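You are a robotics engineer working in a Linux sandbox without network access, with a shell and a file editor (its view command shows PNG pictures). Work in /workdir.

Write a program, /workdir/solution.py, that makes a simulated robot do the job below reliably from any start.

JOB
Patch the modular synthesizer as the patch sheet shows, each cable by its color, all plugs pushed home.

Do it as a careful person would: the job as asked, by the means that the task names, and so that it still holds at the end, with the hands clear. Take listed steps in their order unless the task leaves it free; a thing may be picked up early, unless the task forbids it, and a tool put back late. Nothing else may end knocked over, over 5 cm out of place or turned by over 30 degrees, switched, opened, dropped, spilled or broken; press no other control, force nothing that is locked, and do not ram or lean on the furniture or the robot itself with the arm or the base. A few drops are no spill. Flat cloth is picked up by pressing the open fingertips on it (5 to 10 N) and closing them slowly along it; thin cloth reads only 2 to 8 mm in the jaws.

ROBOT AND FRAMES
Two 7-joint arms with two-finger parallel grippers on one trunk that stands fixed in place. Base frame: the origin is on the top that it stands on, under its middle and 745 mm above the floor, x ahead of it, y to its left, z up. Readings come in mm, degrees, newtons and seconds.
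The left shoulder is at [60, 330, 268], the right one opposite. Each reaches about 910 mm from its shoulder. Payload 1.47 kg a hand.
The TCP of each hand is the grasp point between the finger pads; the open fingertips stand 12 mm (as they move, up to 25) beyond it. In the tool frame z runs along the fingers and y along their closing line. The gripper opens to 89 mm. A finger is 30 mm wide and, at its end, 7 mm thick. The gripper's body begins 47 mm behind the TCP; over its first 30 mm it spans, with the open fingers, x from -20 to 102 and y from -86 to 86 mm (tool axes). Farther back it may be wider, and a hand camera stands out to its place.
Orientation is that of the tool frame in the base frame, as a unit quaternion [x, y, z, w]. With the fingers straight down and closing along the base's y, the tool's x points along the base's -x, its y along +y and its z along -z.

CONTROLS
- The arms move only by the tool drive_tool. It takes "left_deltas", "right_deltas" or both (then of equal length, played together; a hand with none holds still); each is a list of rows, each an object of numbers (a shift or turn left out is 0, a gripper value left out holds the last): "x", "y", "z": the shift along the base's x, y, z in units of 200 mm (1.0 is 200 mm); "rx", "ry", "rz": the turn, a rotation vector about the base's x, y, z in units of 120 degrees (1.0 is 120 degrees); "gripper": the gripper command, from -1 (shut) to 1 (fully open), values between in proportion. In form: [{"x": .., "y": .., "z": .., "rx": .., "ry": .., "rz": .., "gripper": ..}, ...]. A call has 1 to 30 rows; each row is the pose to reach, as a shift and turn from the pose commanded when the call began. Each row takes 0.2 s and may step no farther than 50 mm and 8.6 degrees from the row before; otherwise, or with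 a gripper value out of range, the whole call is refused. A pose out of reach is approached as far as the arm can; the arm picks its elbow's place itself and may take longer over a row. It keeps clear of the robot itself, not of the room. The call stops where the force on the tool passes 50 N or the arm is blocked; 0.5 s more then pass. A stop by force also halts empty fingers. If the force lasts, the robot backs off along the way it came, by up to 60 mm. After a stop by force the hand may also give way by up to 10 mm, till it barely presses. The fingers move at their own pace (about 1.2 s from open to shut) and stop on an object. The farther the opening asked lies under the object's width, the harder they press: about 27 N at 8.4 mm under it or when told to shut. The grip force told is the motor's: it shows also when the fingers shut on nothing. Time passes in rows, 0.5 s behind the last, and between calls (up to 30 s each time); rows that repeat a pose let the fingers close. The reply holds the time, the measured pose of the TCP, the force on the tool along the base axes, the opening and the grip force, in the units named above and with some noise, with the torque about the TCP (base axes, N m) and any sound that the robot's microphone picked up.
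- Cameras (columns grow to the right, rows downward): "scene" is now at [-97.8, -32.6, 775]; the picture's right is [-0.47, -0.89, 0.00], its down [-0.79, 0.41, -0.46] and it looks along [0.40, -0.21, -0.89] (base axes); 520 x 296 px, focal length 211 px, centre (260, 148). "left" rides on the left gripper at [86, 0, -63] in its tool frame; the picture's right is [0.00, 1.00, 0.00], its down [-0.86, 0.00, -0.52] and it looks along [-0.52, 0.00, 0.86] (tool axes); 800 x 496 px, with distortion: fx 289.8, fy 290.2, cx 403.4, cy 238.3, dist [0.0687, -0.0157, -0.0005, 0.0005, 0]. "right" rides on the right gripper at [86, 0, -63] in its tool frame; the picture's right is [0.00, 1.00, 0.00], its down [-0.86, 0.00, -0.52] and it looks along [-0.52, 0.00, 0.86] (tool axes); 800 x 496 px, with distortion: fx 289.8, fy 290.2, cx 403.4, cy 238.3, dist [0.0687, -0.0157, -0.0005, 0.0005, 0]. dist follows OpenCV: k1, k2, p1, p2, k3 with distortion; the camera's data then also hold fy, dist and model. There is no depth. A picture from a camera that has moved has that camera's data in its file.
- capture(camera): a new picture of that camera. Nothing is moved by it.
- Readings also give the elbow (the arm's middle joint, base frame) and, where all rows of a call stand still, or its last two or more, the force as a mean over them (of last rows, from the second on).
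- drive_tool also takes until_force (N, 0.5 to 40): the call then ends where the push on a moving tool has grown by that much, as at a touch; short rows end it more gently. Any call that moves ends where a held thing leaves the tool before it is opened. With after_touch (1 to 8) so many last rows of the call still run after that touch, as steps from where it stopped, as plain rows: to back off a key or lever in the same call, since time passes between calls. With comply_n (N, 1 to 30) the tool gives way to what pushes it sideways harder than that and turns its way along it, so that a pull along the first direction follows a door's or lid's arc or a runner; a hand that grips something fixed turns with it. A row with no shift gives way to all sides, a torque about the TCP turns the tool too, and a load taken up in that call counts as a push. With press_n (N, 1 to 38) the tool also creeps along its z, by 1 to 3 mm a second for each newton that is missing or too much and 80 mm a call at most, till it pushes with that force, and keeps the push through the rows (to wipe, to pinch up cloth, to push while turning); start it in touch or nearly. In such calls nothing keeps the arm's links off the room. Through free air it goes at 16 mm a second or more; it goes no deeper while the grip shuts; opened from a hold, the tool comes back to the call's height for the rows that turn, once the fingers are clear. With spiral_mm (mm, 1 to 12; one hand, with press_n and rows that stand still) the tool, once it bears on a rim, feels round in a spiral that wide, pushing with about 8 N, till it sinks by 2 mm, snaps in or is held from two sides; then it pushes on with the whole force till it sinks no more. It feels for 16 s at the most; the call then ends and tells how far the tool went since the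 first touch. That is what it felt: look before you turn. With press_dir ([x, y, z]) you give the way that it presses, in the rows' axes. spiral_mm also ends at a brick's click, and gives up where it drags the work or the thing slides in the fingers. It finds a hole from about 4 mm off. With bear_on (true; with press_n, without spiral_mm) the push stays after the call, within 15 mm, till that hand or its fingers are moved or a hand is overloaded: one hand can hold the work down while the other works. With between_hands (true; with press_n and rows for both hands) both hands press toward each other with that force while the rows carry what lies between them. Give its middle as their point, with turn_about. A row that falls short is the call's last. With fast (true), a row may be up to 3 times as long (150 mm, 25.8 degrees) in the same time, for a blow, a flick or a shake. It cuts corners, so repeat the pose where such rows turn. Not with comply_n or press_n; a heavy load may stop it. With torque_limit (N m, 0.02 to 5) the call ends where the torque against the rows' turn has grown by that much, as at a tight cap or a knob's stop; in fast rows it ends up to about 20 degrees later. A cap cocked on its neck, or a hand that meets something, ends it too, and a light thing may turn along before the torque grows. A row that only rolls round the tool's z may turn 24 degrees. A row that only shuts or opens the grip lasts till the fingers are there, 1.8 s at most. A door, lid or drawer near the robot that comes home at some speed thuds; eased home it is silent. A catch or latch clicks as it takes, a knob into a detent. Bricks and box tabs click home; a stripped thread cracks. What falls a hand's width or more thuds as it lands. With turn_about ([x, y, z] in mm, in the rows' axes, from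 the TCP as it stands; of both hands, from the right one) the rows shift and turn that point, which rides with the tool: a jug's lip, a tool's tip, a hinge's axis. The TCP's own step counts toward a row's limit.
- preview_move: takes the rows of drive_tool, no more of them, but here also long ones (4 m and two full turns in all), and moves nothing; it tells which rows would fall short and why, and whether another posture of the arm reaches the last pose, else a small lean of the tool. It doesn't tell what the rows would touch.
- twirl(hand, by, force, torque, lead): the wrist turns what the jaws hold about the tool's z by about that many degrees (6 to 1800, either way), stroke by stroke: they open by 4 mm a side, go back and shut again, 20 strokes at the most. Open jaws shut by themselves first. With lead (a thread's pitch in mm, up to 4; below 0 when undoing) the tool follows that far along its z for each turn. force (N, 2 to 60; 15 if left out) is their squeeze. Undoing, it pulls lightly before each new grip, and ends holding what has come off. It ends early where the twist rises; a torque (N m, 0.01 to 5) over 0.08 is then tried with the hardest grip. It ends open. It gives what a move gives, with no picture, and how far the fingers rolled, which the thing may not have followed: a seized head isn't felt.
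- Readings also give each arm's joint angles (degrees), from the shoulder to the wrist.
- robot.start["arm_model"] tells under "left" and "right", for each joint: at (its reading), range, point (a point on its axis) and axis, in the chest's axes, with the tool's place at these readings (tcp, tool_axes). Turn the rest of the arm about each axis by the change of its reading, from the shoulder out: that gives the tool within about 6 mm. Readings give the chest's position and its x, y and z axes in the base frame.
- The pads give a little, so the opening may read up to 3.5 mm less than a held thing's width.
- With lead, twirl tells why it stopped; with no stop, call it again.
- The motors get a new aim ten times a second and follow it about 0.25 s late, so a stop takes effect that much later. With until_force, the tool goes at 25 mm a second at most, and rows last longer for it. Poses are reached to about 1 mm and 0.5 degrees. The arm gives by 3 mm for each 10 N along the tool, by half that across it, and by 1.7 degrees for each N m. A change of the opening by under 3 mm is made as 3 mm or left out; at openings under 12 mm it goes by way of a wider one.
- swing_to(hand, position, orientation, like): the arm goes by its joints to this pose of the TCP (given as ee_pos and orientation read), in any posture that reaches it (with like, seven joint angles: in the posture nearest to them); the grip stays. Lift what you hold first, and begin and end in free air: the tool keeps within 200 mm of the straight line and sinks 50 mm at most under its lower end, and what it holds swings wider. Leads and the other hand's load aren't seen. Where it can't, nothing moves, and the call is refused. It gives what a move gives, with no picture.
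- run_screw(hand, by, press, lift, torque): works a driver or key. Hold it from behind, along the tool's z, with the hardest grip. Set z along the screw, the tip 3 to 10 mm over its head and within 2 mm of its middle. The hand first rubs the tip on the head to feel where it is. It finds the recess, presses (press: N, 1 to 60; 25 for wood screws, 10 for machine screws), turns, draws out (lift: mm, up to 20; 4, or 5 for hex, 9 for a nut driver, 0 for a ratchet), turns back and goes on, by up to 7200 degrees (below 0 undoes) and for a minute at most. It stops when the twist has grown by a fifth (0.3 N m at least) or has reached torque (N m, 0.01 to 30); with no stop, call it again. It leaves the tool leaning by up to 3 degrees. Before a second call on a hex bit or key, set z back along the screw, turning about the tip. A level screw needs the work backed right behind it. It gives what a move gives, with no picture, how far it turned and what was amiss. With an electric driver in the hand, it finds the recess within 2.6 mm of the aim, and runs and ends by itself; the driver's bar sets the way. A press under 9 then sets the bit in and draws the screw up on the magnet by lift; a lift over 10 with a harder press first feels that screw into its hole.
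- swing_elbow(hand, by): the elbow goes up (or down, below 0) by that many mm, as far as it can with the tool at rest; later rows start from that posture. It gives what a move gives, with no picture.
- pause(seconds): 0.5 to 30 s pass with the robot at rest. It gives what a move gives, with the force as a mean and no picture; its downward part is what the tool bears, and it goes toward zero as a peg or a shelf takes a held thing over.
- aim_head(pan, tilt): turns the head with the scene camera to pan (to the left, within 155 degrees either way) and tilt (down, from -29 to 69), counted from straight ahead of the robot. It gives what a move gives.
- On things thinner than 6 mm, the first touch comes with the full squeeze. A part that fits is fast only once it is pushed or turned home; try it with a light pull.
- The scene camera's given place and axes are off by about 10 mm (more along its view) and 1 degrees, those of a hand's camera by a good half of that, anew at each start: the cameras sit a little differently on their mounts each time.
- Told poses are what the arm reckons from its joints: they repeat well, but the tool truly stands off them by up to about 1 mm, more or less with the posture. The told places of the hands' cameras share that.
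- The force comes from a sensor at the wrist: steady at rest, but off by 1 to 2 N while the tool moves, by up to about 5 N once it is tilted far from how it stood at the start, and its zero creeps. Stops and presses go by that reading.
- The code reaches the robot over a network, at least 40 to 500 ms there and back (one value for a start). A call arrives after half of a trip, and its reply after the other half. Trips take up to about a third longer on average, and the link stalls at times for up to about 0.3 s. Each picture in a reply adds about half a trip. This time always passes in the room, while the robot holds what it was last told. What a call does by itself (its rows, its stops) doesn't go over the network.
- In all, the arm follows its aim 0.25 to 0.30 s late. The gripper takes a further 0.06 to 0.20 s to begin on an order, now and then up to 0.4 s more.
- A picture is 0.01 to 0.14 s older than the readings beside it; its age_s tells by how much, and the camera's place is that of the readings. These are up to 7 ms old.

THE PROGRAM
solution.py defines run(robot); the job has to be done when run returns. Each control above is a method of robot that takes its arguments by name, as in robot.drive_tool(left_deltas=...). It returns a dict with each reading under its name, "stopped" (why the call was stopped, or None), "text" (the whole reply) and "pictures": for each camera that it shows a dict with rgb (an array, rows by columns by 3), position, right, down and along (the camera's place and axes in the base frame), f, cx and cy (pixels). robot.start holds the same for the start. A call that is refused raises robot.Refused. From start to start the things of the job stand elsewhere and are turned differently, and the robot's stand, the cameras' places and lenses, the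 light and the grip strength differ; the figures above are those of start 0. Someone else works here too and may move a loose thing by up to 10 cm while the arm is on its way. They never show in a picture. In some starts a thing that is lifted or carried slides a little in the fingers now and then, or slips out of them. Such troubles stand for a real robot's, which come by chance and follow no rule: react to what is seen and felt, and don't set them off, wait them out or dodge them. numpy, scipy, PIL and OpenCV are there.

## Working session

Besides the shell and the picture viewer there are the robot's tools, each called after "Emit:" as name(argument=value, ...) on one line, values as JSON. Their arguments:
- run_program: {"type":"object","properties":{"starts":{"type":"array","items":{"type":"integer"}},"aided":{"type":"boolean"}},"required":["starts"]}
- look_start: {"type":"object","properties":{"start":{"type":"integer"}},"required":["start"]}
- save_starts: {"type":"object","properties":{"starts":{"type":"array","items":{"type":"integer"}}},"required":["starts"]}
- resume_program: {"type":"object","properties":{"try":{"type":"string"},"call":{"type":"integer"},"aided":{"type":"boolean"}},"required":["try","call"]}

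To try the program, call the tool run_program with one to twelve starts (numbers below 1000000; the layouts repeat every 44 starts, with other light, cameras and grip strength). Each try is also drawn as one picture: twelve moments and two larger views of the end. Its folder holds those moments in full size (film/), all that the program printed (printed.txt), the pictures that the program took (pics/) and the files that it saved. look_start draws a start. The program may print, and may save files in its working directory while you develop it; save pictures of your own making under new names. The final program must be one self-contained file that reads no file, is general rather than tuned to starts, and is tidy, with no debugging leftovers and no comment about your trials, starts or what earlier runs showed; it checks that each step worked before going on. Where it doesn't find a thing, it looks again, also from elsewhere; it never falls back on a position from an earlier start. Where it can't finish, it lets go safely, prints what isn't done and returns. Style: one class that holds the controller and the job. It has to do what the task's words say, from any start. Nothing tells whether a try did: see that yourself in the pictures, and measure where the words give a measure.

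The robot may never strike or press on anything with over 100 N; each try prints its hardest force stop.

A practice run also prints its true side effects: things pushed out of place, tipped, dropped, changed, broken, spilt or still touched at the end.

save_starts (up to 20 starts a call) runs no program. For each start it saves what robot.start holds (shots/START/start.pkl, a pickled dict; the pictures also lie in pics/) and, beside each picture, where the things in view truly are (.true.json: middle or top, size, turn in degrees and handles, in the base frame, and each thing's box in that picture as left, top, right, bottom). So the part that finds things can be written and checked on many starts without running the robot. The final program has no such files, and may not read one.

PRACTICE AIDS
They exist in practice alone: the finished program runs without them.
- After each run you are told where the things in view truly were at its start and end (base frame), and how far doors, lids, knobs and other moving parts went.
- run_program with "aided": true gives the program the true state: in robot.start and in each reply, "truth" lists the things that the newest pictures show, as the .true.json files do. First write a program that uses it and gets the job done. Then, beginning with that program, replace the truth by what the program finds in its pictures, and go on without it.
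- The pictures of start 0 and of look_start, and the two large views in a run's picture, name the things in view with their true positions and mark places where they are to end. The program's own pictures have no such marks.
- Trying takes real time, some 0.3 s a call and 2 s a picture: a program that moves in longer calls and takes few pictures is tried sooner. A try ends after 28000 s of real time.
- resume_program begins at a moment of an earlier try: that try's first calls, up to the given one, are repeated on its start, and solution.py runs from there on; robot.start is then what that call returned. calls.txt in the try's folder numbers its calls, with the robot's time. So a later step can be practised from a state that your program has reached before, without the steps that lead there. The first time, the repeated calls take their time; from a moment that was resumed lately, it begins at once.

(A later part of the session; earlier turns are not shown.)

```bash
cd /workdir && wc -l dev/core.py && sed -n 1,420p dev/core.py
```

```text
1287 dev/core.py
"""Patch a modular synthesizer as its patch sheet shows.

The left hand's camera reads the sheet; the right hand does the rest. It takes a plug
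with the fingers leaning far over, so that the plug can be stood upright, lifts the cable
till it hangs free, and lays the other plug down where that one can be taken in turn.
Both pins are first set lightly into their jacks, so that the first can be drawn out
again if the second is out of reach; then each plug is pushed home by its boot.

Lengths are in mm, angles in degrees. A hand's pose is (x, y, z, yaw, tilt, roll): yaw
is the bearing of its camera side, and tilt leans the wrist toward that side. A plug is
given by the middle of its barrel's front face and by its axis toward the tip.
"""
from collections import Counter, namedtuple
from itertools import product
from types import SimpleNamespace

import cv2
import numpy as np
from scipy.optimize import least_squares
from scipy.spatial.transform import Rotation

UP = np.array([0.0, 0.0, 1.0])

# The panel, from the middle of its long row of jacks: x toward the knobs, y to the left.
JACK_NAMES = ("CLOCK GATE", "CLOCK RESET", "WOBBLE SINE", "WOBBLE SQUARE", "OSCILLATOR PITCH",
              "OSCILLATOR RAMP", "FILTER IN", "FILTER OUT", "ENVELOPE GATE", "ENVELOPE OUT",
              "AMPLIFIER IN", "AMPLIFIER OUT", "OSCILLATOR PULSE", "FILTER SWEEP",
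              "AMPLIFIER LEVEL")
JACKS = np.array([(176 - 32 * k) * 1j for k in range(12)] + [-44 + 32j, -44 - 32j, -44 - 160j])
KNOBS = 52 + 1j * np.arange(-160, 161, 64)
CASE_FRONT, CASE_BACK, CASE_SIDE, PANEL_SIDE = -80, 95, 204, 192
BOARD_FRONT, BOARD_BACK, BOARD_RIGHT, BOARD_LEFT = -102, 167, -367, 433
BOARD_Z, PANEL_Z, CHEEK_Z, KNOB_Z = 9.0, 54.8, 58.0, 67.0
SHEET_LEAN = 30.0

# A plug and its cable.
PIN, BARREL, BOOT, RADIUS = 14.0, 26.0, 10.0, 5.0
PIN_RADIUS, CABLE = 1.75, 340.0
UNSEATED, FIRM_PUSH = 5.0, 41.0
# Per colour: lowest and highest hue, and the saturation at which it counts half.
COLOURS = {"red": (-22, 8, 0.42), "yellow": (42, 68, 0.5), "green": (105, 175, 0.35),
           "blue": (203, 238, 0.48), "pink": (-85, -24, 0.28)}

# The hand.
FULL_OPENING, PLUG_OPENING = 88.7, 19.0
PAD_HALF_WIDTH, PAD_END = 16.0, 25.0
WRIST_BACK, WRIST_ASIDE, WRIST_NEAREST = 247.0, 76.0, 150.0
TRAVEL_Z, HANG_Z = 185.0, 505.0

# A grasp: the angle between the fingers and the plug, the TCP's way behind the barrel's
# front, by how much the closing jaws turn the plug, and whether the camera is on the
# cable's side.
Grasp = namedtuple("Grasp", "lean back skew flip", defaults=(0, False))
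PATCHING_GRASPS = ([Grasp(30, 30), Grasp(40, 29)]
                   + [Grasp(*how, skew) for how in ((30, 30), (40, 29)) for skew in (16, -16)]
                   + [Grasp(48, 26, skew) for skew in (0, 16, -16)])
CARRYING_GRASPS = [Grasp(lean, 14, 0, flip) for lean in (90, 70, 110) for flip in (False, True)]


def unit(vector):
    return vector / np.linalg.norm(vector, axis=-1, keepdims=True)


def wrap(angle):
    return (angle + 180) % 360 - 180


def bearing(vector):
    return np.degrees(np.arctan2(vector[1], vector[0]))


def turn(yaw, tilt=0.0, roll=0.0):
    return Rotation.from_euler("ZYX", [yaw, tilt, roll], degrees=True).as_matrix()


def tool_axes(pose):
    return turn(*pose[3:]) * [1, -1, -1]


def make_pose(point, yaw, tilt):
    return np.array([*point, yaw, tilt, 0.0])


def raised(pose, by):
    return pose + [0, 0, by, 0, 0, 0]


def drawn_back(pose, by):
    """The pose shifted level toward its camera's side."""
    return pose + [*(by * turn(pose[3])[:, 0]), 0, 0, 0]


def plane(origin, yaw=0.0, tilt=0.0):
    return SimpleNamespace(origin=np.array(origin, float), axes=turn(yaw, tilt), yaw=yaw)


def on_plane(frame, spots, height=0.0):
    """Points in space for spots (x + iy) of a plane."""
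    spots = np.asarray(spots)
    local = np.stack([spots.real, spots.imag, np.full(spots.shape, height)], -1)
    return frame.origin + local @ frame.axes.T


def in_plane(frame, points):
    local = (points - frame.origin) @ frame.axes
    return local[..., 0] + 1j * local[..., 1]


def lattice(half_x, half_y, step):
    return (np.arange(-half_x, half_x + step / 2, step)[:, None]
            + 1j * np.arange(-half_y, half_y + step / 2, step))


def barrel_middle(plug):
    return plug.front - BARREL / 2 * plug.axis


def boot_end(plug):
    return plug.front - (BARREL + BOOT) * plug.axis


def pitch(plug):
    return np.degrees(np.arcsin(-plug.axis[2]))


def swung(plug, yaw, tilt=0.0):
    """The plug turned about the middle of its barrel."""
    axis = turn(bearing(plug.axis) + yaw, pitch(plug) + tilt)[:, 0]
    return SimpleNamespace(**{**vars(plug), "front": barrel_middle(plug) + BARREL / 2 * axis, "axis": axis})


def underside(plug):
    """The height of the plug's lowest point."""
    return min(plug.front[2] + min(0, -BARREL * plug.axis[2]) - RADIUS * np.hypot(*plug.axis[:2]),
               plug.front[2] + PIN * plug.axis[2] - PIN_RADIUS)


def pad_reach(angle):
    """How far the pads reach from the TCP in a direction at that angle to the fingers."""
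    return PAD_END * abs(np.cos(np.radians(angle))) + PAD_HALF_WIDTH * abs(np.sin(np.radians(angle)))


def drawn_round(way, side):
    """How a plug ends up whose cable is laid out that way and then to that side.

    Gives the shift from where its tip was set down to its barrel's middle, and its cable's way.
    """
    return way * (11 + 14j * side), way * np.exp(1j * np.radians(18 * side))


def hand_shell(opening):
    """Points on the outside of the gripper and its camera, in the tool frame."""
    inner = opening / 2
    boxes = [(-16, 16, inner, inner + 7, -15, PAD_END), (-10, 10, inner, inner + 12, -15, 10),
             (-8, 8, inner, inner + 20, -25, -15), (-8, 8, inner, inner + 36, -35, -26),
             (-8, 8, inner, inner + 53, -60, -37), (-18, 30, 0, 52, -110, -50),
             (-38, 38, 0, 45, -200, -140), (-58, -18, 0, 15, -130, -85),
             (74, 96, 0, 20, -105, -71), (96, 112, 0, 20, -105, -88)]
    half = np.concatenate([
        np.stack(np.meshgrid(*[np.linspace(low, high, 2 + int((high - low) // 9))
                               for low, high in np.reshape(box, (3, 2))]), -1).reshape(-1, 3)
        for box in boxes])
    return np.concatenate([half, half * [1, -1, 1]])


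def project(view, points):
    local = (points - view.place) @ view.axes
    depth = np.maximum(local[..., 2], 1e-3)
    x, y = local[..., 0] / depth, local[..., 1] / depth
    k1, k2, p1, p2, k3 = view.dist
    r = np.minimum(x * x + y * y, 3.0)
    gain = 1 + r * (k1 + r * (k2 + r * k3))
    xy = np.clip(x * y, -2, 2)
    bent = np.stack([x * gain + 2 * p1 * xy + p2 * (r + 2 * np.minimum(x * x, r)),
                     y * gain + 2 * p2 * xy + p1 * (r + 2 * np.minimum(y * y, r))], -1)
    return np.clip(bent * view.focal + view.centre, -9999, 9999)


def sample(view, image, points):
    """The image's values at a 2-D array of points; NaN where they aren't in view."""
    return cv2.remap(image, project(view, points).astype(np.float32), None, cv2.INTER_LINEAR,
                     borderMode=cv2.BORDER_CONSTANT, borderValue=(np.nan,) * 3)


def stain(view, colour):
    """How much each pixel is of that colour (0 to 1); NaN behind the fingers."""
    if colour not in view.stains:
        balanced = cv2.GaussianBlur(view.rgb / view.white.astype(np.float32), (0, 0), 0.6)
        hue, saturation, value = cv2.split(cv2.cvtColor(balanced, cv2.COLOR_RGB2HSV))
        low, high, half = COLOURS[colour]
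        inside = (high - low) / 2 - abs(wrap(hue - (low + high) / 2))
        share = (np.clip(0.5 + inside / 4, 0, 1) * np.clip(0.5 + (saturation - half) / 0.3, 0, 1)
                 * np.clip((saturation * value - 8) / 10, 0, 1))
        strength = share * saturation * value
        share *= np.clip(2.2 * strength / (cv2.dilate(strength, np.ones((5, 5))) + 1e-3) - 0.55, 0, 1)
        view.stains[colour] = np.where(view.hidden, np.nan, share).astype(np.float32)
    return view.stains[colour]


def vividness(view, but=None):
    """Where the view shows any strong colour but the one given; NaN behind the fingers."""
    balanced = cv2.GaussianBlur(view.rgb / view.white.astype(np.float32), (0, 0), 0.6)
    vivid = np.ptp(balanced, axis=2) / (balanced.max(2) + 30) > 0.27
    if but:
        vivid &= cv2.dilate(np.nan_to_num(stain(view, but)), np.ones((5, 5))) < 0.3
    return np.where(view.hidden, np.nan, vivid).astype(np.float32)


def peaks(score, spots, floor, apart):
    """The spots of the score's local maxima, between the lattice's points."""
    def between(before, here, after):
        return (before - after) / (2 * (before - 2 * here + after) - 1e-9)

    top = (score == cv2.dilate(score, np.ones((apart, apart)))) & (score > floor)
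    step = (spots[1, 0] - spots[0, 0]).real
    return np.array([spots[i, j] + step * (between(*score[i - 1:i + 2, j])
                                           + 1j * between(*score[i, j - 1:j + 2]))
                     for i, j in np.argwhere(top[1:-1, 1:-1]) + 1], complex)


def find_rings(view, frame, spots):
    """Empty jacks: flat rings with a dark hole."""
    step = (spots[1, 0] - spots[0, 0]).real
    radius = abs(lattice(8.0, 8.0, step))
    inside = (radius < 8.3).astype(np.float32)
    blur = np.clip(0.8 * np.linalg.norm(frame.origin - view.place) / view.focal[0], 0.35, 0.8)
    shapes = [inside] + [cv2.GaussianBlur((radius < r) * 1.0, (0, 0), blur / step) * inside
                         for r in (6.0, 2.1)]
    basis, upper = np.linalg.qr(np.reshape(shapes, (3, -1)).T)
    basis = (basis * np.sign(np.diag(upper))).T.reshape(3, *radius.shape).astype(np.float32)
    image = np.nan_to_num(sample(view, view.rgb.mean(2), on_plane(frame, spots)) - 100)
    level, ring, hole = (cv2.filter2D(image, -1, kernel) for kernel in basis)
    spread = abs(cv2.filter2D(image * image, -1, inside) - level ** 2) + 4 * inside.sum()
    explained = (ring ** 2 + hole ** 2) / spread * (hole < -0.1 * abs(ring))
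    return peaks(explained, spots, 0.6, len(radius) // 2)


def find_dots(view, frame, spots):
    """The coloured dots of the sheet's diagram."""
    radius = abs(lattice(13.0, 13.0, (spots[1, 0] - spots[0, 0]).real))
    disc, around = radius < 6, (radius > 10) & (radius < 13)
    saturation = np.ptp(view.rgb, axis=2) / (view.rgb.max(2) + 20)
    image = np.nan_to_num(sample(view, saturation, on_plane(frame, spots)))
    score = cv2.filter2D(image, -1, (disc / disc.sum() - around / around.sum()).astype(np.float32))
    return peaks(score, spots, 0.13, len(radius))


def match_layout(view, frame, marks, slack, within):
    """Lay the panel's pattern of jacks and stripes over marks seen in a plane.

    Its scale may be off by the slack, and its middle lies within that way of the origin.
    The layout is `gain * JACKS + shift`; `found` maps jacks to their marks.
    """
    first, second = np.triu_indices(len(marks), 1)
    one, other = np.nonzero(abs(JACKS[:, None] - JACKS) > 60)
    gain = (marks[first] - marks[second])[:, None] / (JACKS[one] - JACKS[other])
    shift = marks[first][:, None] - gain * JACKS[one]
    likely = (abs(np.log(abs(gain))) < slack) & (abs(np.angle(gain)) < 0.6) & (abs(shift) < within)
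    gain, shift = gain[likely][:20000, None], shift[likely][:20000, None]
    if not len(gain):
        return None
    gaps = abs((gain * JACKS + shift)[..., None] - marks)
    hits = np.clip(1.5 - gaps.min(2) / 4, 0, 1).sum(1)
    seams = (np.arange(-60, 80, 20)[:, None] + 1j * np.arange(128, -129, -64)).ravel()
    shade = np.log(view.rgb.mean(2) + 10)
    left, right = (sample(view, shade, on_plane(frame, gain * (seams + side) + shift))
                   for side in (7j, -7j))
    contrast = (right - left) * np.tile([2, -2, 2, -2, 2], 7)
    stripes = np.nan_to_num(np.clip(contrast, -1, 1)).mean(1)
    best = (hits + 8 * stripes).argmax()
    found = {k: marks[gap.argmin()] for k, gap in enumerate(gaps[best]) if gap.min() < 5}
    if len(found) < 4 or stripes[best] < 0.3:
        return None
    gain, shift = np.polyfit(JACKS[list(found)], list(found.values()), 1)
    return SimpleNamespace(gain=gain, shift=shift, found=found, frame=frame,
                           score=hits[best] + 8 * stripes[best])


def colour_cast(view, layout):
    """The colour of the light modules, which stands for white."""
    spots = lattice(12, 24, 4).ravel() + 26 + 1j * np.array([[96], [-32], [-160]])
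    points = on_plane(layout.frame, layout.gain * spots + layout.shift)
    colours = sample(view, view.rgb, points).reshape(-1, 3)
    colours = colours[np.isfinite(colours).all(1)] + 1
    return np.median(colours / colours.mean(1, keepdims=True), 0)


def outline_gap(view, pixels, front, axis, with_cable):
    """How far the pixels lie outside the plug's outline."""
    across = unit(np.cross(axis, front - view.place))
    angles = np.linspace(0, 2 * np.pi, 12, endpoint=False)[:, None]
    ring = np.cos(angles) * across + np.sin(angles) * np.cross(axis, across)
    parts = [((0, RADIUS), (BARREL, RADIUS)), ((BARREL, 4.0), (BARREL + BOOT, 2.7))]
    if with_cable:
        parts.append(((BARREL + BOOT, 2.0), (BARREL + BOOT + 12, 2.0)))
    gaps = []
    for part in parts:
        corners = project(view, np.concatenate([front - back * axis + r * ring for back, r in part]))
        hull = corners[cv2.convexHull(corners.astype(np.float32), returnPoints=False)[:, 0]]
        edges = np.roll(hull, -1, 0) - hull
        normals = edges[:, ::-1] * [1, -1] / (np.linalg.norm(edges, axis=1, keepdims=True) + 1e-9)
        gaps.append((pixels @ normals.T - (hull * normals).sum(1)).max(1))
    return np.min(gaps, 0)


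def plug_window(view, colour, front, axis, margin):
    """The visible pixels on and round a plug, their stain, and the plug's visible share."""
    ends = project(view, np.array([front, front - (BARREL + BOOT) * axis]))
    scale = view.focal[0] / np.linalg.norm(front - view.place)
    reach = min((RADIUS + margin) * scale * 1.6, 80)
    image = stain(view, colour)
    if (ends < 0).any() or (ends >= image.shape[::-1]).any():
        return None
    low = np.maximum(ends.min(0) - reach, 0).astype(int)
    high = np.minimum(ends.max(0) + reach, image.shape[::-1]).astype(int)
    pixels = np.stack(np.meshgrid(*map(np.arange, low, high)), -1).reshape(-1, 2)
    values = image[pixels[:, 1], pixels[:, 0]]
    gap = outline_gap(view, pixels, front, axis, False)
    behind = (pixels - ends[1]) @ unit(ends[1] - ends[0] + 1e-6) > 0
    keep = (gap < margin * scale) & np.isfinite(values) & ~(behind & (gap > 0))
    if keep[gap < 0].sum() < max(0.7 * (gap < 0).sum(), 20):
        return None
    return SimpleNamespace(view=view, pixels=pixels[keep], values=values[keep], gap=gap[keep])


def fit_plug(views, colour, front, axis, sigma, upward=UP):
    """Fit the plug's outline to its colour in the views.

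    `sigma` tells how far it may be off: along, aside, upward, and its axis aside and upward.
    """
    aside = unit(np.cross(upward, axis))
    basis = np.array([axis, aside, np.cross(axis, aside)])

    def posed(change):
        return front + change[:3] @ basis, unit(axis + np.radians(change[3:]) @ basis[1:])

    def misfit(change, windows, softness):
        gaps = [outline_gap(w.view, w.pixels, *posed(change), True) for w in windows]
        return np.concatenate([0.3 * (0.5 - 0.5 * np.tanh(gap / softness) - w.values)
                               for gap, w in zip(gaps, windows)] + [change / sigma])

    def windows_at(change, margin):
        return [w for view in views if (w := plug_window(view, colour, *posed(change), margin))]

    change = np.zeros(5)
    for margin, softness in ((9, 2.5), (4, 1.2)):
        change = change + least_squares(
            lambda step, *args: misfit(change + step - 1, *args), np.ones(5), diff_step=0.02,
            args=(windows_at(change, margin), softness), max_nfev=12, xtol=3e-3).x - 1
    qualities = [w.values[w.gap < -0.7].mean() - w.values[w.gap > 1].mean()
                 for w in windows_at(change, 3.5) if (w.gap < -0.7).any() and (w.gap > 1).any()]
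    front, axis = posed(change)
    return SimpleNamespace(colour=colour, front=front, axis=axis, views=len(qualities),
                           quality=np.mean(qualities) if qualities else 0.0, change=change)


def plug_guesses(views, colour, middle):
    """Where the views agree on something of a lying plug's colour and shape; best first."""
    spots, patch = lattice(210, 330, 1.5), lattice(30, 30, 1.5)
    kernels = []
    for yaw in range(0, 360, 15):
        local = patch * np.exp(-1j * np.radians(yaw))
        back, aside = 14 - local.real, abs(local.imag)
        radius = np.interp(back, [-1, 0, BARREL, BARREL + 1, BARREL + BOOT, 42], [0, 5, 5, 4, 2.5, 2])
        inside = (aside < radius) & (back < 42)
        around = ~inside & (aside < radius + 5) & (back > -7) & (back < BARREL + BOOT)
        kernels.append((yaw, (inside / inside.sum() - around / around.sum()).astype(np.float32)))
    guesses = []
    for height in (RADIUS, BOARD_Z + RADIUS, 25, 36, 48, PANEL_Z + RADIUS):
        level = plane([*middle[:2], height])
        layers = np.array([sample(view, stain(view, colour), on_plane(level, spots)) for view in views])
        seen = np.isfinite(layers).sum(0)
        image = (np.nansum(layers, 0) / np.maximum(seen, 2)).astype(np.float32)
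        scores = np.array([cv2.filter2D(image, -1, kernel) for _, kernel in kernels])
        score = scores.max(0)
        for i, j in np.argwhere((score == cv2.dilate(score, np.ones((7, 7)))) & (score > 0.36)):
            axis = turn(kernels[scores[:, i, j].argmax()][0])[:, 0]
            guesses.append((score[i, j], on_plane(level, spots[i, j]) + 14 * axis, axis))
    return [guess[1:] for guess in sorted(guesses, key=lambda guess: -guess[0])]


class Patcher:
    """Drives the robot through the job. A step that goes wrong raises RuntimeError."""

    def __init__(self, robot):
        self.robot = robot
        self.reading = robot.start
        self.yaw = {"left": -180.0, "right": -180.0}
        self.shoulder = (np.array(robot.start["chest position"])
                         + robot.start["arm_model"]["right"]["point"][0])
        self.mount = {"left": np.zeros(6), "right": np.zeros(6)}
        self.white = {"left": np.ones(3), "right": np.ones(3)}
        self.shell = hand_shell(PLUG_OPENING)
        self.sheet = None
        self.panel = None
        self.patch = {}
        self.plugged = {}
        self.snapped = set()
        self.home = set()
        self.vain_pushes = Counter()
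        self.balks = Counter()
        self.last_seen = {}
        self.missed = []
        self.poor_stations = []
        self.held = None

    # ---- the arms

    def pose(self, hand="right"):
        axes = Rotation.from_quat(self.reading[hand + "_orientation"]).as_matrix()
        angles = Rotation.from_matrix(axes * [1, -1, -1]).as_euler("ZYX", degrees=True)
        angles[0] = self.yaw[hand] + wrap(angles[0] - self.yaw[hand])
        return np.array([*self.reading[hand + "_ee_pos"], *angles])

    def force(self):
        return np.array(self.reading["right_contact_force"])

    def drive(self, rows, hand="right", **options):
        self.reading = self.robot.drive_tool(**{hand + "_deltas": rows}, **options)
        return self.reading
```

```bash
cd /workdir && sed -n 420,860p dev/core.py
```

```text
        return self.reading

    def rows(self, poses, hand="right"):
        here = self.pose(hand)
        rows, twist = [], np.zeros(3)
        for pose in poses:
            short = Rotation.from_matrix(tool_axes(pose) @ tool_axes(here).T).as_rotvec(degrees=True)
            twist = min(short, short - 360 * unit(short + 1e-9), key=lambda way: np.linalg.norm(way - twist))
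            values = np.concatenate([(pose[:3] - here[:3]) / 200, twist / 120])
            rows.append(dict(zip(("x", "y", "z", "rx", "ry", "rz"), values.tolist())))
        return rows

    def path(self, goals, stride, sweep, hand="right"):
        poses = [self.pose(hand)]
        for goal in goals:
            way = goal - poses[-1]
            count = max(np.linalg.norm(way[:3]) / stride, np.linalg.norm(way[3:]) / sweep, 1)
            poses += list(np.linspace(poses[-1], goal, int(np.ceil(count)) + 1)[1:])
        return poses[1:]

    def move(self, *goals, hand="right", stride=40.0, tolerance=4.0, **options):
        """Go through the poses in free air and make sure of having arrived."""
        poses = self.path(goals, stride, 7.5, hand)
        for first in range(0, len(poses), 22):
            leg = poses[first:first + 22]
            start = self.pose(hand)
            stopped = self.drive(self.rows(leg, hand), hand, **options)["stopped"]
            reached = self.reading[hand + "_ee_pos"]
            passed = [start, *leg] if stopped else leg[-1:]
            self.yaw[hand] = min(passed, key=lambda pose: np.linalg.norm(pose[:3] - reached))[3]
            miss = abs(self.pose(hand) - leg[-1]).max()
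            if stopped or miss > (tolerance if leg[-1] is poses[-1] else 6):
                raise RuntimeError(f"the {hand} hand didn't get there ({stopped or 'out of reach'})")

    def feel(self, goal, force, stride=2.0):
        """Go toward the pose till something is touched; tell whether it was."""
        rows = self.rows(self.path([goal], stride, 7.5))
        return bool(self.drive(rows[:30], until_force=force)["stopped"])

    def nudge(self, shift):
        return self.drive(self.rows([self.pose() + [*shift, 0, 0, 0]]))

    def grip(self, opening, hand="right"):
        self.drive([{"gripper": 2 * opening / FULL_OPENING - 1}], hand)

    def reachable(self, *goals):
        reply = self.robot.preview_move(right_deltas=self.rows(self.path(goals, 400, 60)))
        return "fall short" not in reply["text"]

    def wound(self, pose):
        """The pose with its yaw in the wrist's range; None if the arm can hardly take it."""
        wrist = pose[:3] - WRIST_BACK * tool_axes(pose)[:, 2] - self.shoulder
        twist = wrap(pose[3] - bearing(wrist))
        folded = np.hypot(np.hypot(*wrist[:2]) - WRIST_ASIDE, wrist[2]) < WRIST_NEAREST
        if folded or abs(twist) > 172:
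            return None
        return make_pose(pose[:3], bearing(wrist) + twist, pose[4])

    def route(self, goal):
        """Poses that lead up, over the synthesizer with the hand upright, and down to the goal."""
        here = self.pose()
        above_here, above_goal = (make_pose([*pose[:2], max(pose[2], TRAVEL_Z)], *pose[3:5])
                                  for pose in (here, goal))
        if abs(goal[3] - here[3]) < 50 and abs(goal[4] - here[4]) < 50:
            return [above_here, above_goal, goal]
        upright = []
        for pose, share in ((here, 0.3), (goal, 0.7)):
            x, y = here[:2] + share * (goal[:2] - here[:2])
            upright.append(make_pose([max(x, self.shoulder[0] + 205), y, max(goal[2], 230)], pose[3], 0))
        return [above_here, *upright, above_goal, goal]

    def travel(self, goal, **options):
        self.move(*self.route(goal), **options)

    def unwind(self):
        """Bring the arm back to its plain posture if the upper arm has turned far round."""
        joints, pose = self.reading["right_joint angles"], self.pose()
        if abs(joints[2]) > 80:
            heading = bearing(pose[:3] - self.shoulder)
            self.reading = self.robot.swing_to(
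                hand="right", position=self.reading["right_ee_pos"],
                orientation=self.reading["right_orientation"],
                like=[heading, -15, 0, joints[3], 0, joints[5], heading - pose[3]])

    # ---- the cameras

    def look(self, hand="right"):
        picture = self.robot.capture(camera=hand)["pictures"][hand]
        axes = np.column_stack([picture["right"], picture["down"], picture["along"]])
        view = SimpleNamespace(
            rgb=picture["rgb"].astype(np.float32), white=self.white[hand], stains={},
            told=(np.array(picture["position"], float), Rotation.from_matrix(axes).as_matrix()),
            focal=np.array([picture["f"], picture.get("fy", picture["f"])]),
            centre=np.array([picture["cx"], picture["cy"]]), dist=picture.get("dist", np.zeros(5)))
        self.place_camera(view, self.mount[hand])
        view.hidden = self.finger_mask(view, hand)
        return view

    @staticmethod
    def place_camera(view, mount):
        place, axes = view.told
        view.place = place + axes @ mount[:3]
        view.axes = axes @ Rotation.from_rotvec(mount[3:], degrees=True).as_matrix()

    def finger_mask(self, view, hand):
        pose, opening = self.pose(hand), self.reading[hand + "_opening"]
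        inner, end = opening / 2 + 0.5, PAD_END + 1 - 12 * (opening / FULL_OPENING) ** 2
        outline = np.array([(x, inner + aside, z) for x in (-PAD_HALF_WIDTH, PAD_HALF_WIDTH)
                            for aside, z in ((0, end), (10, end), (0, -45), (55, -45))])
        mask = np.zeros(view.rgb.shape[:2], np.uint8)
        for side in (1, -1):
            corners = project(view, pose[:3] + (outline * [1, side, 1]) @ tool_axes(pose).T)
            cv2.fillConvexPoly(mask, cv2.convexHull(np.round(corners).astype(np.int32)), 1)
        return mask > 0

    # ---- finding things

    def read_sheet(self):
        """Read the patch from the sheet's diagram, till two views of it agree."""
        self.move(make_pose([*self.pose("left")[:2], 380], -180, 0), hand="left")
        readings = []
        for x, y, tilt in ((300, -130, 25), (320, -220, 25), (330, -40, 25), (270, -200, 15),
                           (260, 20, 15), (350, -150, 32)):
            self.move(make_pose([x, y, 380], -180, tilt), hand="left", tolerance=40)
            patch = self.read_diagram(self.look("left"))
            if patch and patch in readings:
                self.patch = patch
                break
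            readings.append(patch)
        self.move(make_pose([330, 400, 400], -100, 0), hand="left", tolerance=40)
        if not self.patch:
            raise RuntimeError("the patch sheet can't be read")

    def read_diagram(self, view):
        layouts = []
        for yaw in range(-24, 25, 6):
            frame = plane([565, -220, 156], yaw, SHEET_LEAN - 90)
            marks = find_dots(view, frame, lattice(140, 460, 1.0))
            layouts.append(match_layout(view, frame, marks, 0.3, 400))
        if not any(layouts):
            return None
        layout = max(filter(None, layouts), key=lambda layout: layout.score)
        view.white = colour_cast(view, layout)
        spots = [layout.found.get(k, layout.gain * jack + layout.shift) for k, jack in enumerate(JACKS)]
        discs = on_plane(layout.frame, np.array(spots)[:, None] + lattice(3, 3, 1.5).ravel())
        shares = {colour: sample(view, stain(view, colour), discs).mean(1) for colour in COLOURS}
        patch = {colour: np.flatnonzero(share > 0.45).tolist() for colour, share in shares.items()}
        patch = {colour: jacks for colour, jacks in patch.items() if jacks}
        if not np.isfinite(shares["red"]).all() or any(len(jacks) != 2 for jacks in patch.values()):
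            return None
        middle = view.place + (on_plane(layout.frame, layout.shift) - view.place) / abs(layout.gain)
        self.sheet = plane(middle, layout.frame.yaw)
        return patch

    def sight_panel(self, view):
        """The panel's layout in the view; once known, it is sought less than two modules away."""
        frame, within = (self.panel, 112) if self.panel else (plane([260, -300, PANEL_Z]), 400)
        return match_layout(view, frame, find_rings(view, frame, lattice(190, 210 + within / 2, 0.5)),
                            0.15, within)

    def calibrate(self):
        """Find the panel and, from its jacks seen from three sides, how the camera sits."""
        self.panel = None
        for x, y, yaw in ((275, -400, -90), (300, -300, 0), (280, -520, -90), (300, -150, 0)):
            self.travel(make_pose([x, y, 230], yaw, 0))
            view = self.look()
            layout = self.sight_panel(view)
            if layout and len(layout.found) >= 8:
                break
        else:
            raise RuntimeError("the synthesizer isn't found")
        self.panel = plane(on_plane(layout.frame, layout.shift), np.angle(layout.gain, True))
        self.white["right"] = view.white = colour_cast(view, layout)
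        sightings = [(view, layout)]
        for spot, z, yaw, tilt in ((25 - 60j, 135, -85, 0), (20, 130, 0, 30), (40, 150, 0, 5),
                                   (25 + 60j, 135, 85, 0)):
            point = [max(on_plane(self.panel, spot)[0], 285), on_plane(self.panel, spot)[1], z]
            self.move(make_pose(point, yaw, tilt), tolerance=20)
            view = self.look()
            sightings.append((view, self.sight_panel(view)))
        sightings = [(view, list(layout.found),
                      project(view, on_plane(layout.frame, list(layout.found.values()))))
                     for view, layout in sightings if layout and len(layout.found) >= 6]

        def misfit(guess):
            errors = [guess[4:7] / 7, guess[7:] / 0.6, [(guess[2] - PANEL_Z) / 0.4]]
            for view, jacks, pixels in sightings:
                self.place_camera(view, guess[4:])
                seen = project(view, on_plane(plane(guess[:3], guess[3]), JACKS[jacks]))
                errors.append((seen - pixels).ravel() / 0.5)
            return np.concatenate(errors)

        fit = least_squares(misfit, [*self.panel.origin, self.panel.yaw, *np.zeros(6)], loss="soft_l1")
        if len(sightings) < 3 or np.median(abs(fit.fun)) > 2.5:
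            raise RuntimeError("the views of the synthesizer disagree")
        self.panel, self.mount["right"] = plane(fit.x[:3], fit.x[3]), fit.x[4:]

    def track_panel(self, view):
        """Follow the synthesizer, should it have been moved; tell whether it was."""
        layout = self.sight_panel(view)
        if not layout or len(layout.found) < 5 or layout.score < 11:
            return False
        marks = on_plane(layout.frame, list(layout.found.values()))
        moved = np.median(abs(in_plane(self.panel, marks) - JACKS[list(layout.found)])) > 4
        if moved:
            self.panel = plane(on_plane(self.panel, layout.shift),
                               self.panel.yaw + np.angle(layout.gain, True))
        return moved

    def review(self, views):
        """Note the jacks whose plugs the views show to have come out."""
        for jack, colour in list(self.plugged.items()):
            frame = plane(on_plane(self.panel, JACKS[jack]), self.panel.yaw)
            barrel = frame.origin + np.arange(10, 26, 2)[None, :, None] * UP
            shares = np.array([sample(view, stain(view, colour), barrel).mean() for view in views])
            if np.isfinite(shares).sum() < 2 or np.nanmax(shares) > 0.15:
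                continue
            rings = np.concatenate([find_rings(view, frame, lattice(14, 14, 0.5)) for view in views])
            if jack not in self.home or (abs(rings) < 3).any():
                self.note_empty(jack)

    def note_empty(self, jack):
        del self.plugged[jack]
        self.snapped.discard(jack)
        self.home.discard(jack)

    def vantage(self, aside, z, out=0.0):
        x, y, _ = on_plane(self.panel, 40 + 1j * aside)
        return make_pose([max(x, 280) + out, y, z], 0, 0)

    def look_from(self, poses):
        """Views from the poses, beginning at the nearer end, with the fingers out of the way."""
        if abs(poses[-1][1] - self.pose()[1]) < abs(poses[0][1] - self.pose()[1]):
            poses = poses[::-1]
        views = []
        for pose in poses:
            self.travel(pose, tolerance=15)
            if self.reading["right_opening"] < FULL_OPENING - 10:
                self.grip(FULL_OPENING)
            self.unwind()
            views.append(self.look())
        self.track_panel(min(views, key=lambda view: abs(view.place[1] - self.panel.origin[1])))
        self.review(views)
        return views

    def overview(self):
        """Look over the whole board and note roughly where along it each colour lies."""
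        views = self.look_from([self.vantage(aside, 270) for aside in (-250, 0, 270)])
        spots = lattice(130, 520, 3.0) + 30
        points = on_plane(plane([*self.panel.origin[:2], 25], self.panel.yaw), spots)
        for colour in self.patch:
            thin = [cv2.morphologyEx(np.nan_to_num(sample(view, stain(view, colour), points)),
                                     cv2.MORPH_TOPHAT, np.ones((7, 7))) > 0.5 for view in views]
            along = np.convolve(np.sum(thin, (0, 1)), np.hanning(41), "same")
            self.last_seen[colour] = spots[0, along.argmax()].imag
        return views

    def find_plugs(self, colour, search):
        """Yield the colour's loose plugs, place by place, first where it was last seen."""
        first = self.last_seen[colour]
        others = sorted(range(-330, 421, 150), key=lambda aside: abs(aside - first))
        for aside in [first] + others[:search]:
            aside = np.clip(aside, -370, 370)
            middle = self.vantage(aside, 200, -35 if abs(aside) > 200 else 45)
            views = self.look_from([self.vantage(aside - 65, 185), middle, self.vantage(aside + 65, 185)])
            yield self.pick_out(views, colour)

    def pick_out(self, views, colour):
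        """The loose plugs of the colour that the views show; best first."""
        def in_line(middle, other):
            return any(np.linalg.norm(np.cross(unit(other - view.place), middle - other)) < 7
                       for view in views)

        taken = [on_plane(self.panel, JACKS[jack], height) for jack, other in self.plugged.items()
                 for height in (8, 18, 28) if other == colour]
        fits, tried = [], []
        for front, axis in plug_guesses(views, colour, self.pose()[:3]):
            if len(tried) < 10 and all(np.linalg.norm(front - other) > 8 for other in tried):
                tried.append(front)
                fits.append(fit_plug(views, colour, front, axis, [10, 10, 15, 20, 25]))
        plugs = []
        for plug in sorted(fits, key=lambda plug: -plug.quality - 0.05 * plug.views):
            middle = barrel_middle(plug)
            known = any(in_line(middle, other) or np.linalg.norm(middle - other) < 12 for other in taken)
            if plug.views >= 2 and plug.quality > 0.75 and not known:
                plugs.append(self.settle(views, plug))
                taken += [plug.front - back * plug.axis for back in (4, 13, 22, 31)]
        return plugs[:2]

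    def settle(self, views, plug):
        """The plug as lying flat on what is under it, if the views agree with that."""
        flat = swung(plug, 0, -pitch(plug))
        floor = PANEL_Z if flat.front[2] > 40 else BOARD_Z if flat.front[2] > 9.5 else 0
        if abs(pitch(plug)) > 14 or abs(flat.front[2] - RADIUS - floor) > 4:
            return plug
        flat.front[2] = floor + RADIUS
        flat = fit_plug(views, plug.colour, flat.front, flat.axis, [6, 6, 0.03, 10, 0.1])
        return flat if flat.quality > plug.quality - 0.04 else plug

    # ---- planning

    def ground(self, points, margin, standing):
        """The height of what is under the points, grown by the margin, with plugs in those jacks."""
        spots = in_plane(self.panel, points)
        x, y = spots.real, abs(spots.imag)
        case = (x > CASE_FRONT - margin) & (x < CASE_BACK + margin) & (y < CASE_SIDE + margin)
        height = np.where(case, np.where(y > PANEL_SIDE - margin, CHEEK_Z, PANEL_Z), BOARD_Z)
        height[abs(spots[..., None] - KNOBS).min(-1) < 11 + margin] = KNOB_Z + 2
        for jack in standing:
            gap = abs(spots - JACKS[jack]) - margin
            height[gap < RADIUS] = PANEL_Z + UNSEATED + BARREL
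            height[gap < 3] = PANEL_Z + UNSEATED + BARREL + BOOT + 4
        height[np.hypot(points[..., 0] - 20, points[..., 1]) < 85 + margin] = np.inf
        spots = in_plane(self.sheet, points)
        slope = self.sheet.origin[2] + (spots.real + 25) / np.tan(np.radians(SHEET_LEAN))
        return np.maximum(height, np.where(abs(spots.imag) < 240, np.minimum(slope, 290), 0))

    def is_clear(self, pose, margin, floor, standing):
        """Whether the hand fits there; its fingertips may touch the floor given."""
        points = pose[:3] + self.shell @ tool_axes(pose).T
        ground = self.ground(points, margin, standing)
        return ((points[:, 2] > ground) | (ground < floor + 3)).all()

    def grasp_pose(self, plug, grasp, also=()):
        """The pose in which the pads reach round the plug; None if the hand can't get there."""
        plug = swung(plug, grasp.skew)
        tilt = grasp.lean - 90 + pitch(plug)
        across = turn(bearing(plug.axis), pitch(plug))[:, 2]
        point = plug.front - grasp.back * plug.axis + (pad_reach(90 - grasp.lean) - 8) * across
        point[2] = max(point[2], underside(plug) + pad_reach(tilt))
        pose = self.wound(make_pose(point, bearing(plug.axis) + 180 * grasp.flip,
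                                    -tilt if grasp.flip else tilt))
        if pose is None or tilt < -64:
            return None
        floor = max(underside(plug), BOARD_Z)
        return pose if self.is_clear(pose, 3, floor, [*self.plugged, *also]) else None

    def choose(self, plugs, grasps):
        """A plug and a grasp for it that the arm can make and that hasn't failed twice."""
        def misses(plug):
            return sum(np.linalg.norm(plug.front - front) < 12 for front in self.missed)

        for allowed in (0, 1):
            for grasp in grasps:
                for plug in plugs:
                    pose = self.grasp_pose(plug, grasp) if misses(plug) == allowed else None
                    if pose is not None and self.reachable(*self.route(pose)):
                        return plug, grasp
        return None

    def lying(self, station):
        """The plug as it comes to lie at the station: the cable draws it round toward the jack."""
        shift, way = drawn_round(station.way, np.sign(station.span))
        middle = np.array([*on_plane(self.panel, station.tip + shift)[:2], station.floor + RADIUS])
        axis = -turn(self.panel.yaw + np.angle(way, True))[:, 0]
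        return SimpleNamespace(front=middle + BARREL / 2 * axis, axis=axis)

    def stations(self, views, colour, jacks):
        """Places for the cable's loose plug while the other is in one of the jacks; best first.

        The plug's tip is set down at a spot, and the cable is laid from there in a U that
        starts out in the given way and spans the distance to the jack.
        """
        def room_at(free, shift, way):
            room = cv2.distanceTransform(free.astype(np.uint8), cv2.DIST_L2, 5) * step
            places = (shift + np.array([-22, 0, 22, 45]) * way) / step
            return np.min([np.roll(room, (-round(place.real), -round(place.imag)), (0, 1))
                           for place in places], 0)[::3, ::2].ravel()

        step = 3.0
        spots = lattice(150, 450, step) + 30
        tips = spots[::3, ::2].ravel()
        on_board = ((spots.real > BOARD_FRONT) & (spots.real < BOARD_BACK)
                    & (spots.imag > BOARD_RIGHT) & (spots.imag < BOARD_LEFT))
        colours = [vividness(view, colour) for view in views]
        options = []
        for floor in (BOARD_Z, PANEL_Z):
            points = on_plane(plane([*self.panel.origin[:2], floor + 2], self.panel.yaw), spots)
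            level = (self.ground(points, 0, [*self.plugged, *jacks]) == floor) & on_board
            clutter = np.fmin.reduce([sample(view, image, points) for view, image in zip(views, colours)])
            for way, side in product((1 + 0j, -1 + 0j), (1, -1)):
                to_edge = room_at(level, *drawn_round(way, side))
                to_clutter = room_at(~(level & (clutter > 0.5)), *drawn_round(way, side))
                for jack in jacks:
                    reach = (JACKS[jack] - tips) / way
                    cost = (2 * np.maximum(26 - to_edge, 0) + 2.5 * np.maximum(50 - to_clutter, 0)
                            + 0.6 * np.maximum(abs(side * reach.imag - 145) - 20, 0)
                            + 0.4 * np.maximum(abs(reach.real - 45) - 35, 0) + 30 * (way.real < 0)
                            + sum(0.7 * np.maximum(30 - abs(tips - poor), 0) for poor in self.poor_stations))
                    good = (to_edge > 12) & (abs(side * reach.imag - 170) < 70)
                    options += [SimpleNamespace(tip=tips[k], way=way, span=reach[k].imag, floor=floor,
                                                jack=jack, cost=cost[k]) for k in np.flatnonzero(good)]
        return sorted(options, key=lambda station: station.cost)

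    def laying_poses(self, station, offset):
        """The hand's way while it lays the cable, whose lower tip hangs at that offset."""
        touch = station.floor - offset[2]
        legs = ((0, HANG_Z), (0, touch + 25), (0, touch), (140, touch - 155),
                (140 + 1j * (station.span - 45 * np.sign(station.span)), max(station.floor + 145, TRAVEL_Z)))
        return [make_pose([*(on_plane(self.panel, station.tip + leg * station.way) - offset)[:2], z],
                          self.panel.yaw, 0) for leg, z in legs]

    def plan_station(self, views, colour, jacks):
        """The best station at which the plug can be taken even if it comes to lie a little off."""
        def risk(station):
            poses = self.laying_poses(station, np.array([-50, 0, -370]))
            if not all(self.is_clear(pose, 10, 0, self.plugged) for pose in poses):
                return np.inf
            plug = self.lying(station)
            strays = [swung(plug, yaw) for yaw in (0, 0, 10, -10, 20, -20)]
            strays += [SimpleNamespace(front=plug.front + [x, y, 0], axis=plug.axis)
                       for x, y in ((12, 0), (-12, 0), (0, 15), (0, -15))]
            ranks = [next((rank for rank, grasp in enumerate(PATCHING_GRASPS)
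                           if self.grasp_pose(stray, grasp, [station.jack]) is not None), 30)
                     for stray in strays]
            return 0.8 * sum(ranks)

        best, tried = SimpleNamespace(tip=None, cost=300), []
        for station in self.stations(views, colour, jacks):
            if station.cost > best.cost or len(tried) > 150:
                break
            if all(abs(station.tip - other.tip) > 10 or station.jack != other.jack for other in tried):
                tried.append(station)
                station.cost += risk(station)
                best = min(best, station, key=lambda option: option.cost)
        return best

    def upright_pose(self, point, yaw):
        """The pose that holds the plug upright with its barrel's front at the point."""
        pose = make_pose(point, yaw, np.degrees(np.arctan2(self.held.axis[0], self.held.axis[2])))
        pose[:3] -= tool_axes(pose) @ self.held.front
        return pose

    def clear_pose(self, jack, pose_at, lead=0.0):
        """Of the poses for working at the jack, given by their yaw, one clear of the other plugs.

        The hand comes in from its camera's side over the lead. After a balk it comes another way.
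        """
        others = set(self.plugged) - {jack}
        clear = []
        for margin, yaw in product((5, 2, -2), self.panel.yaw + np.array([0, 15, -15, 30, -30, 45, -45])):
```

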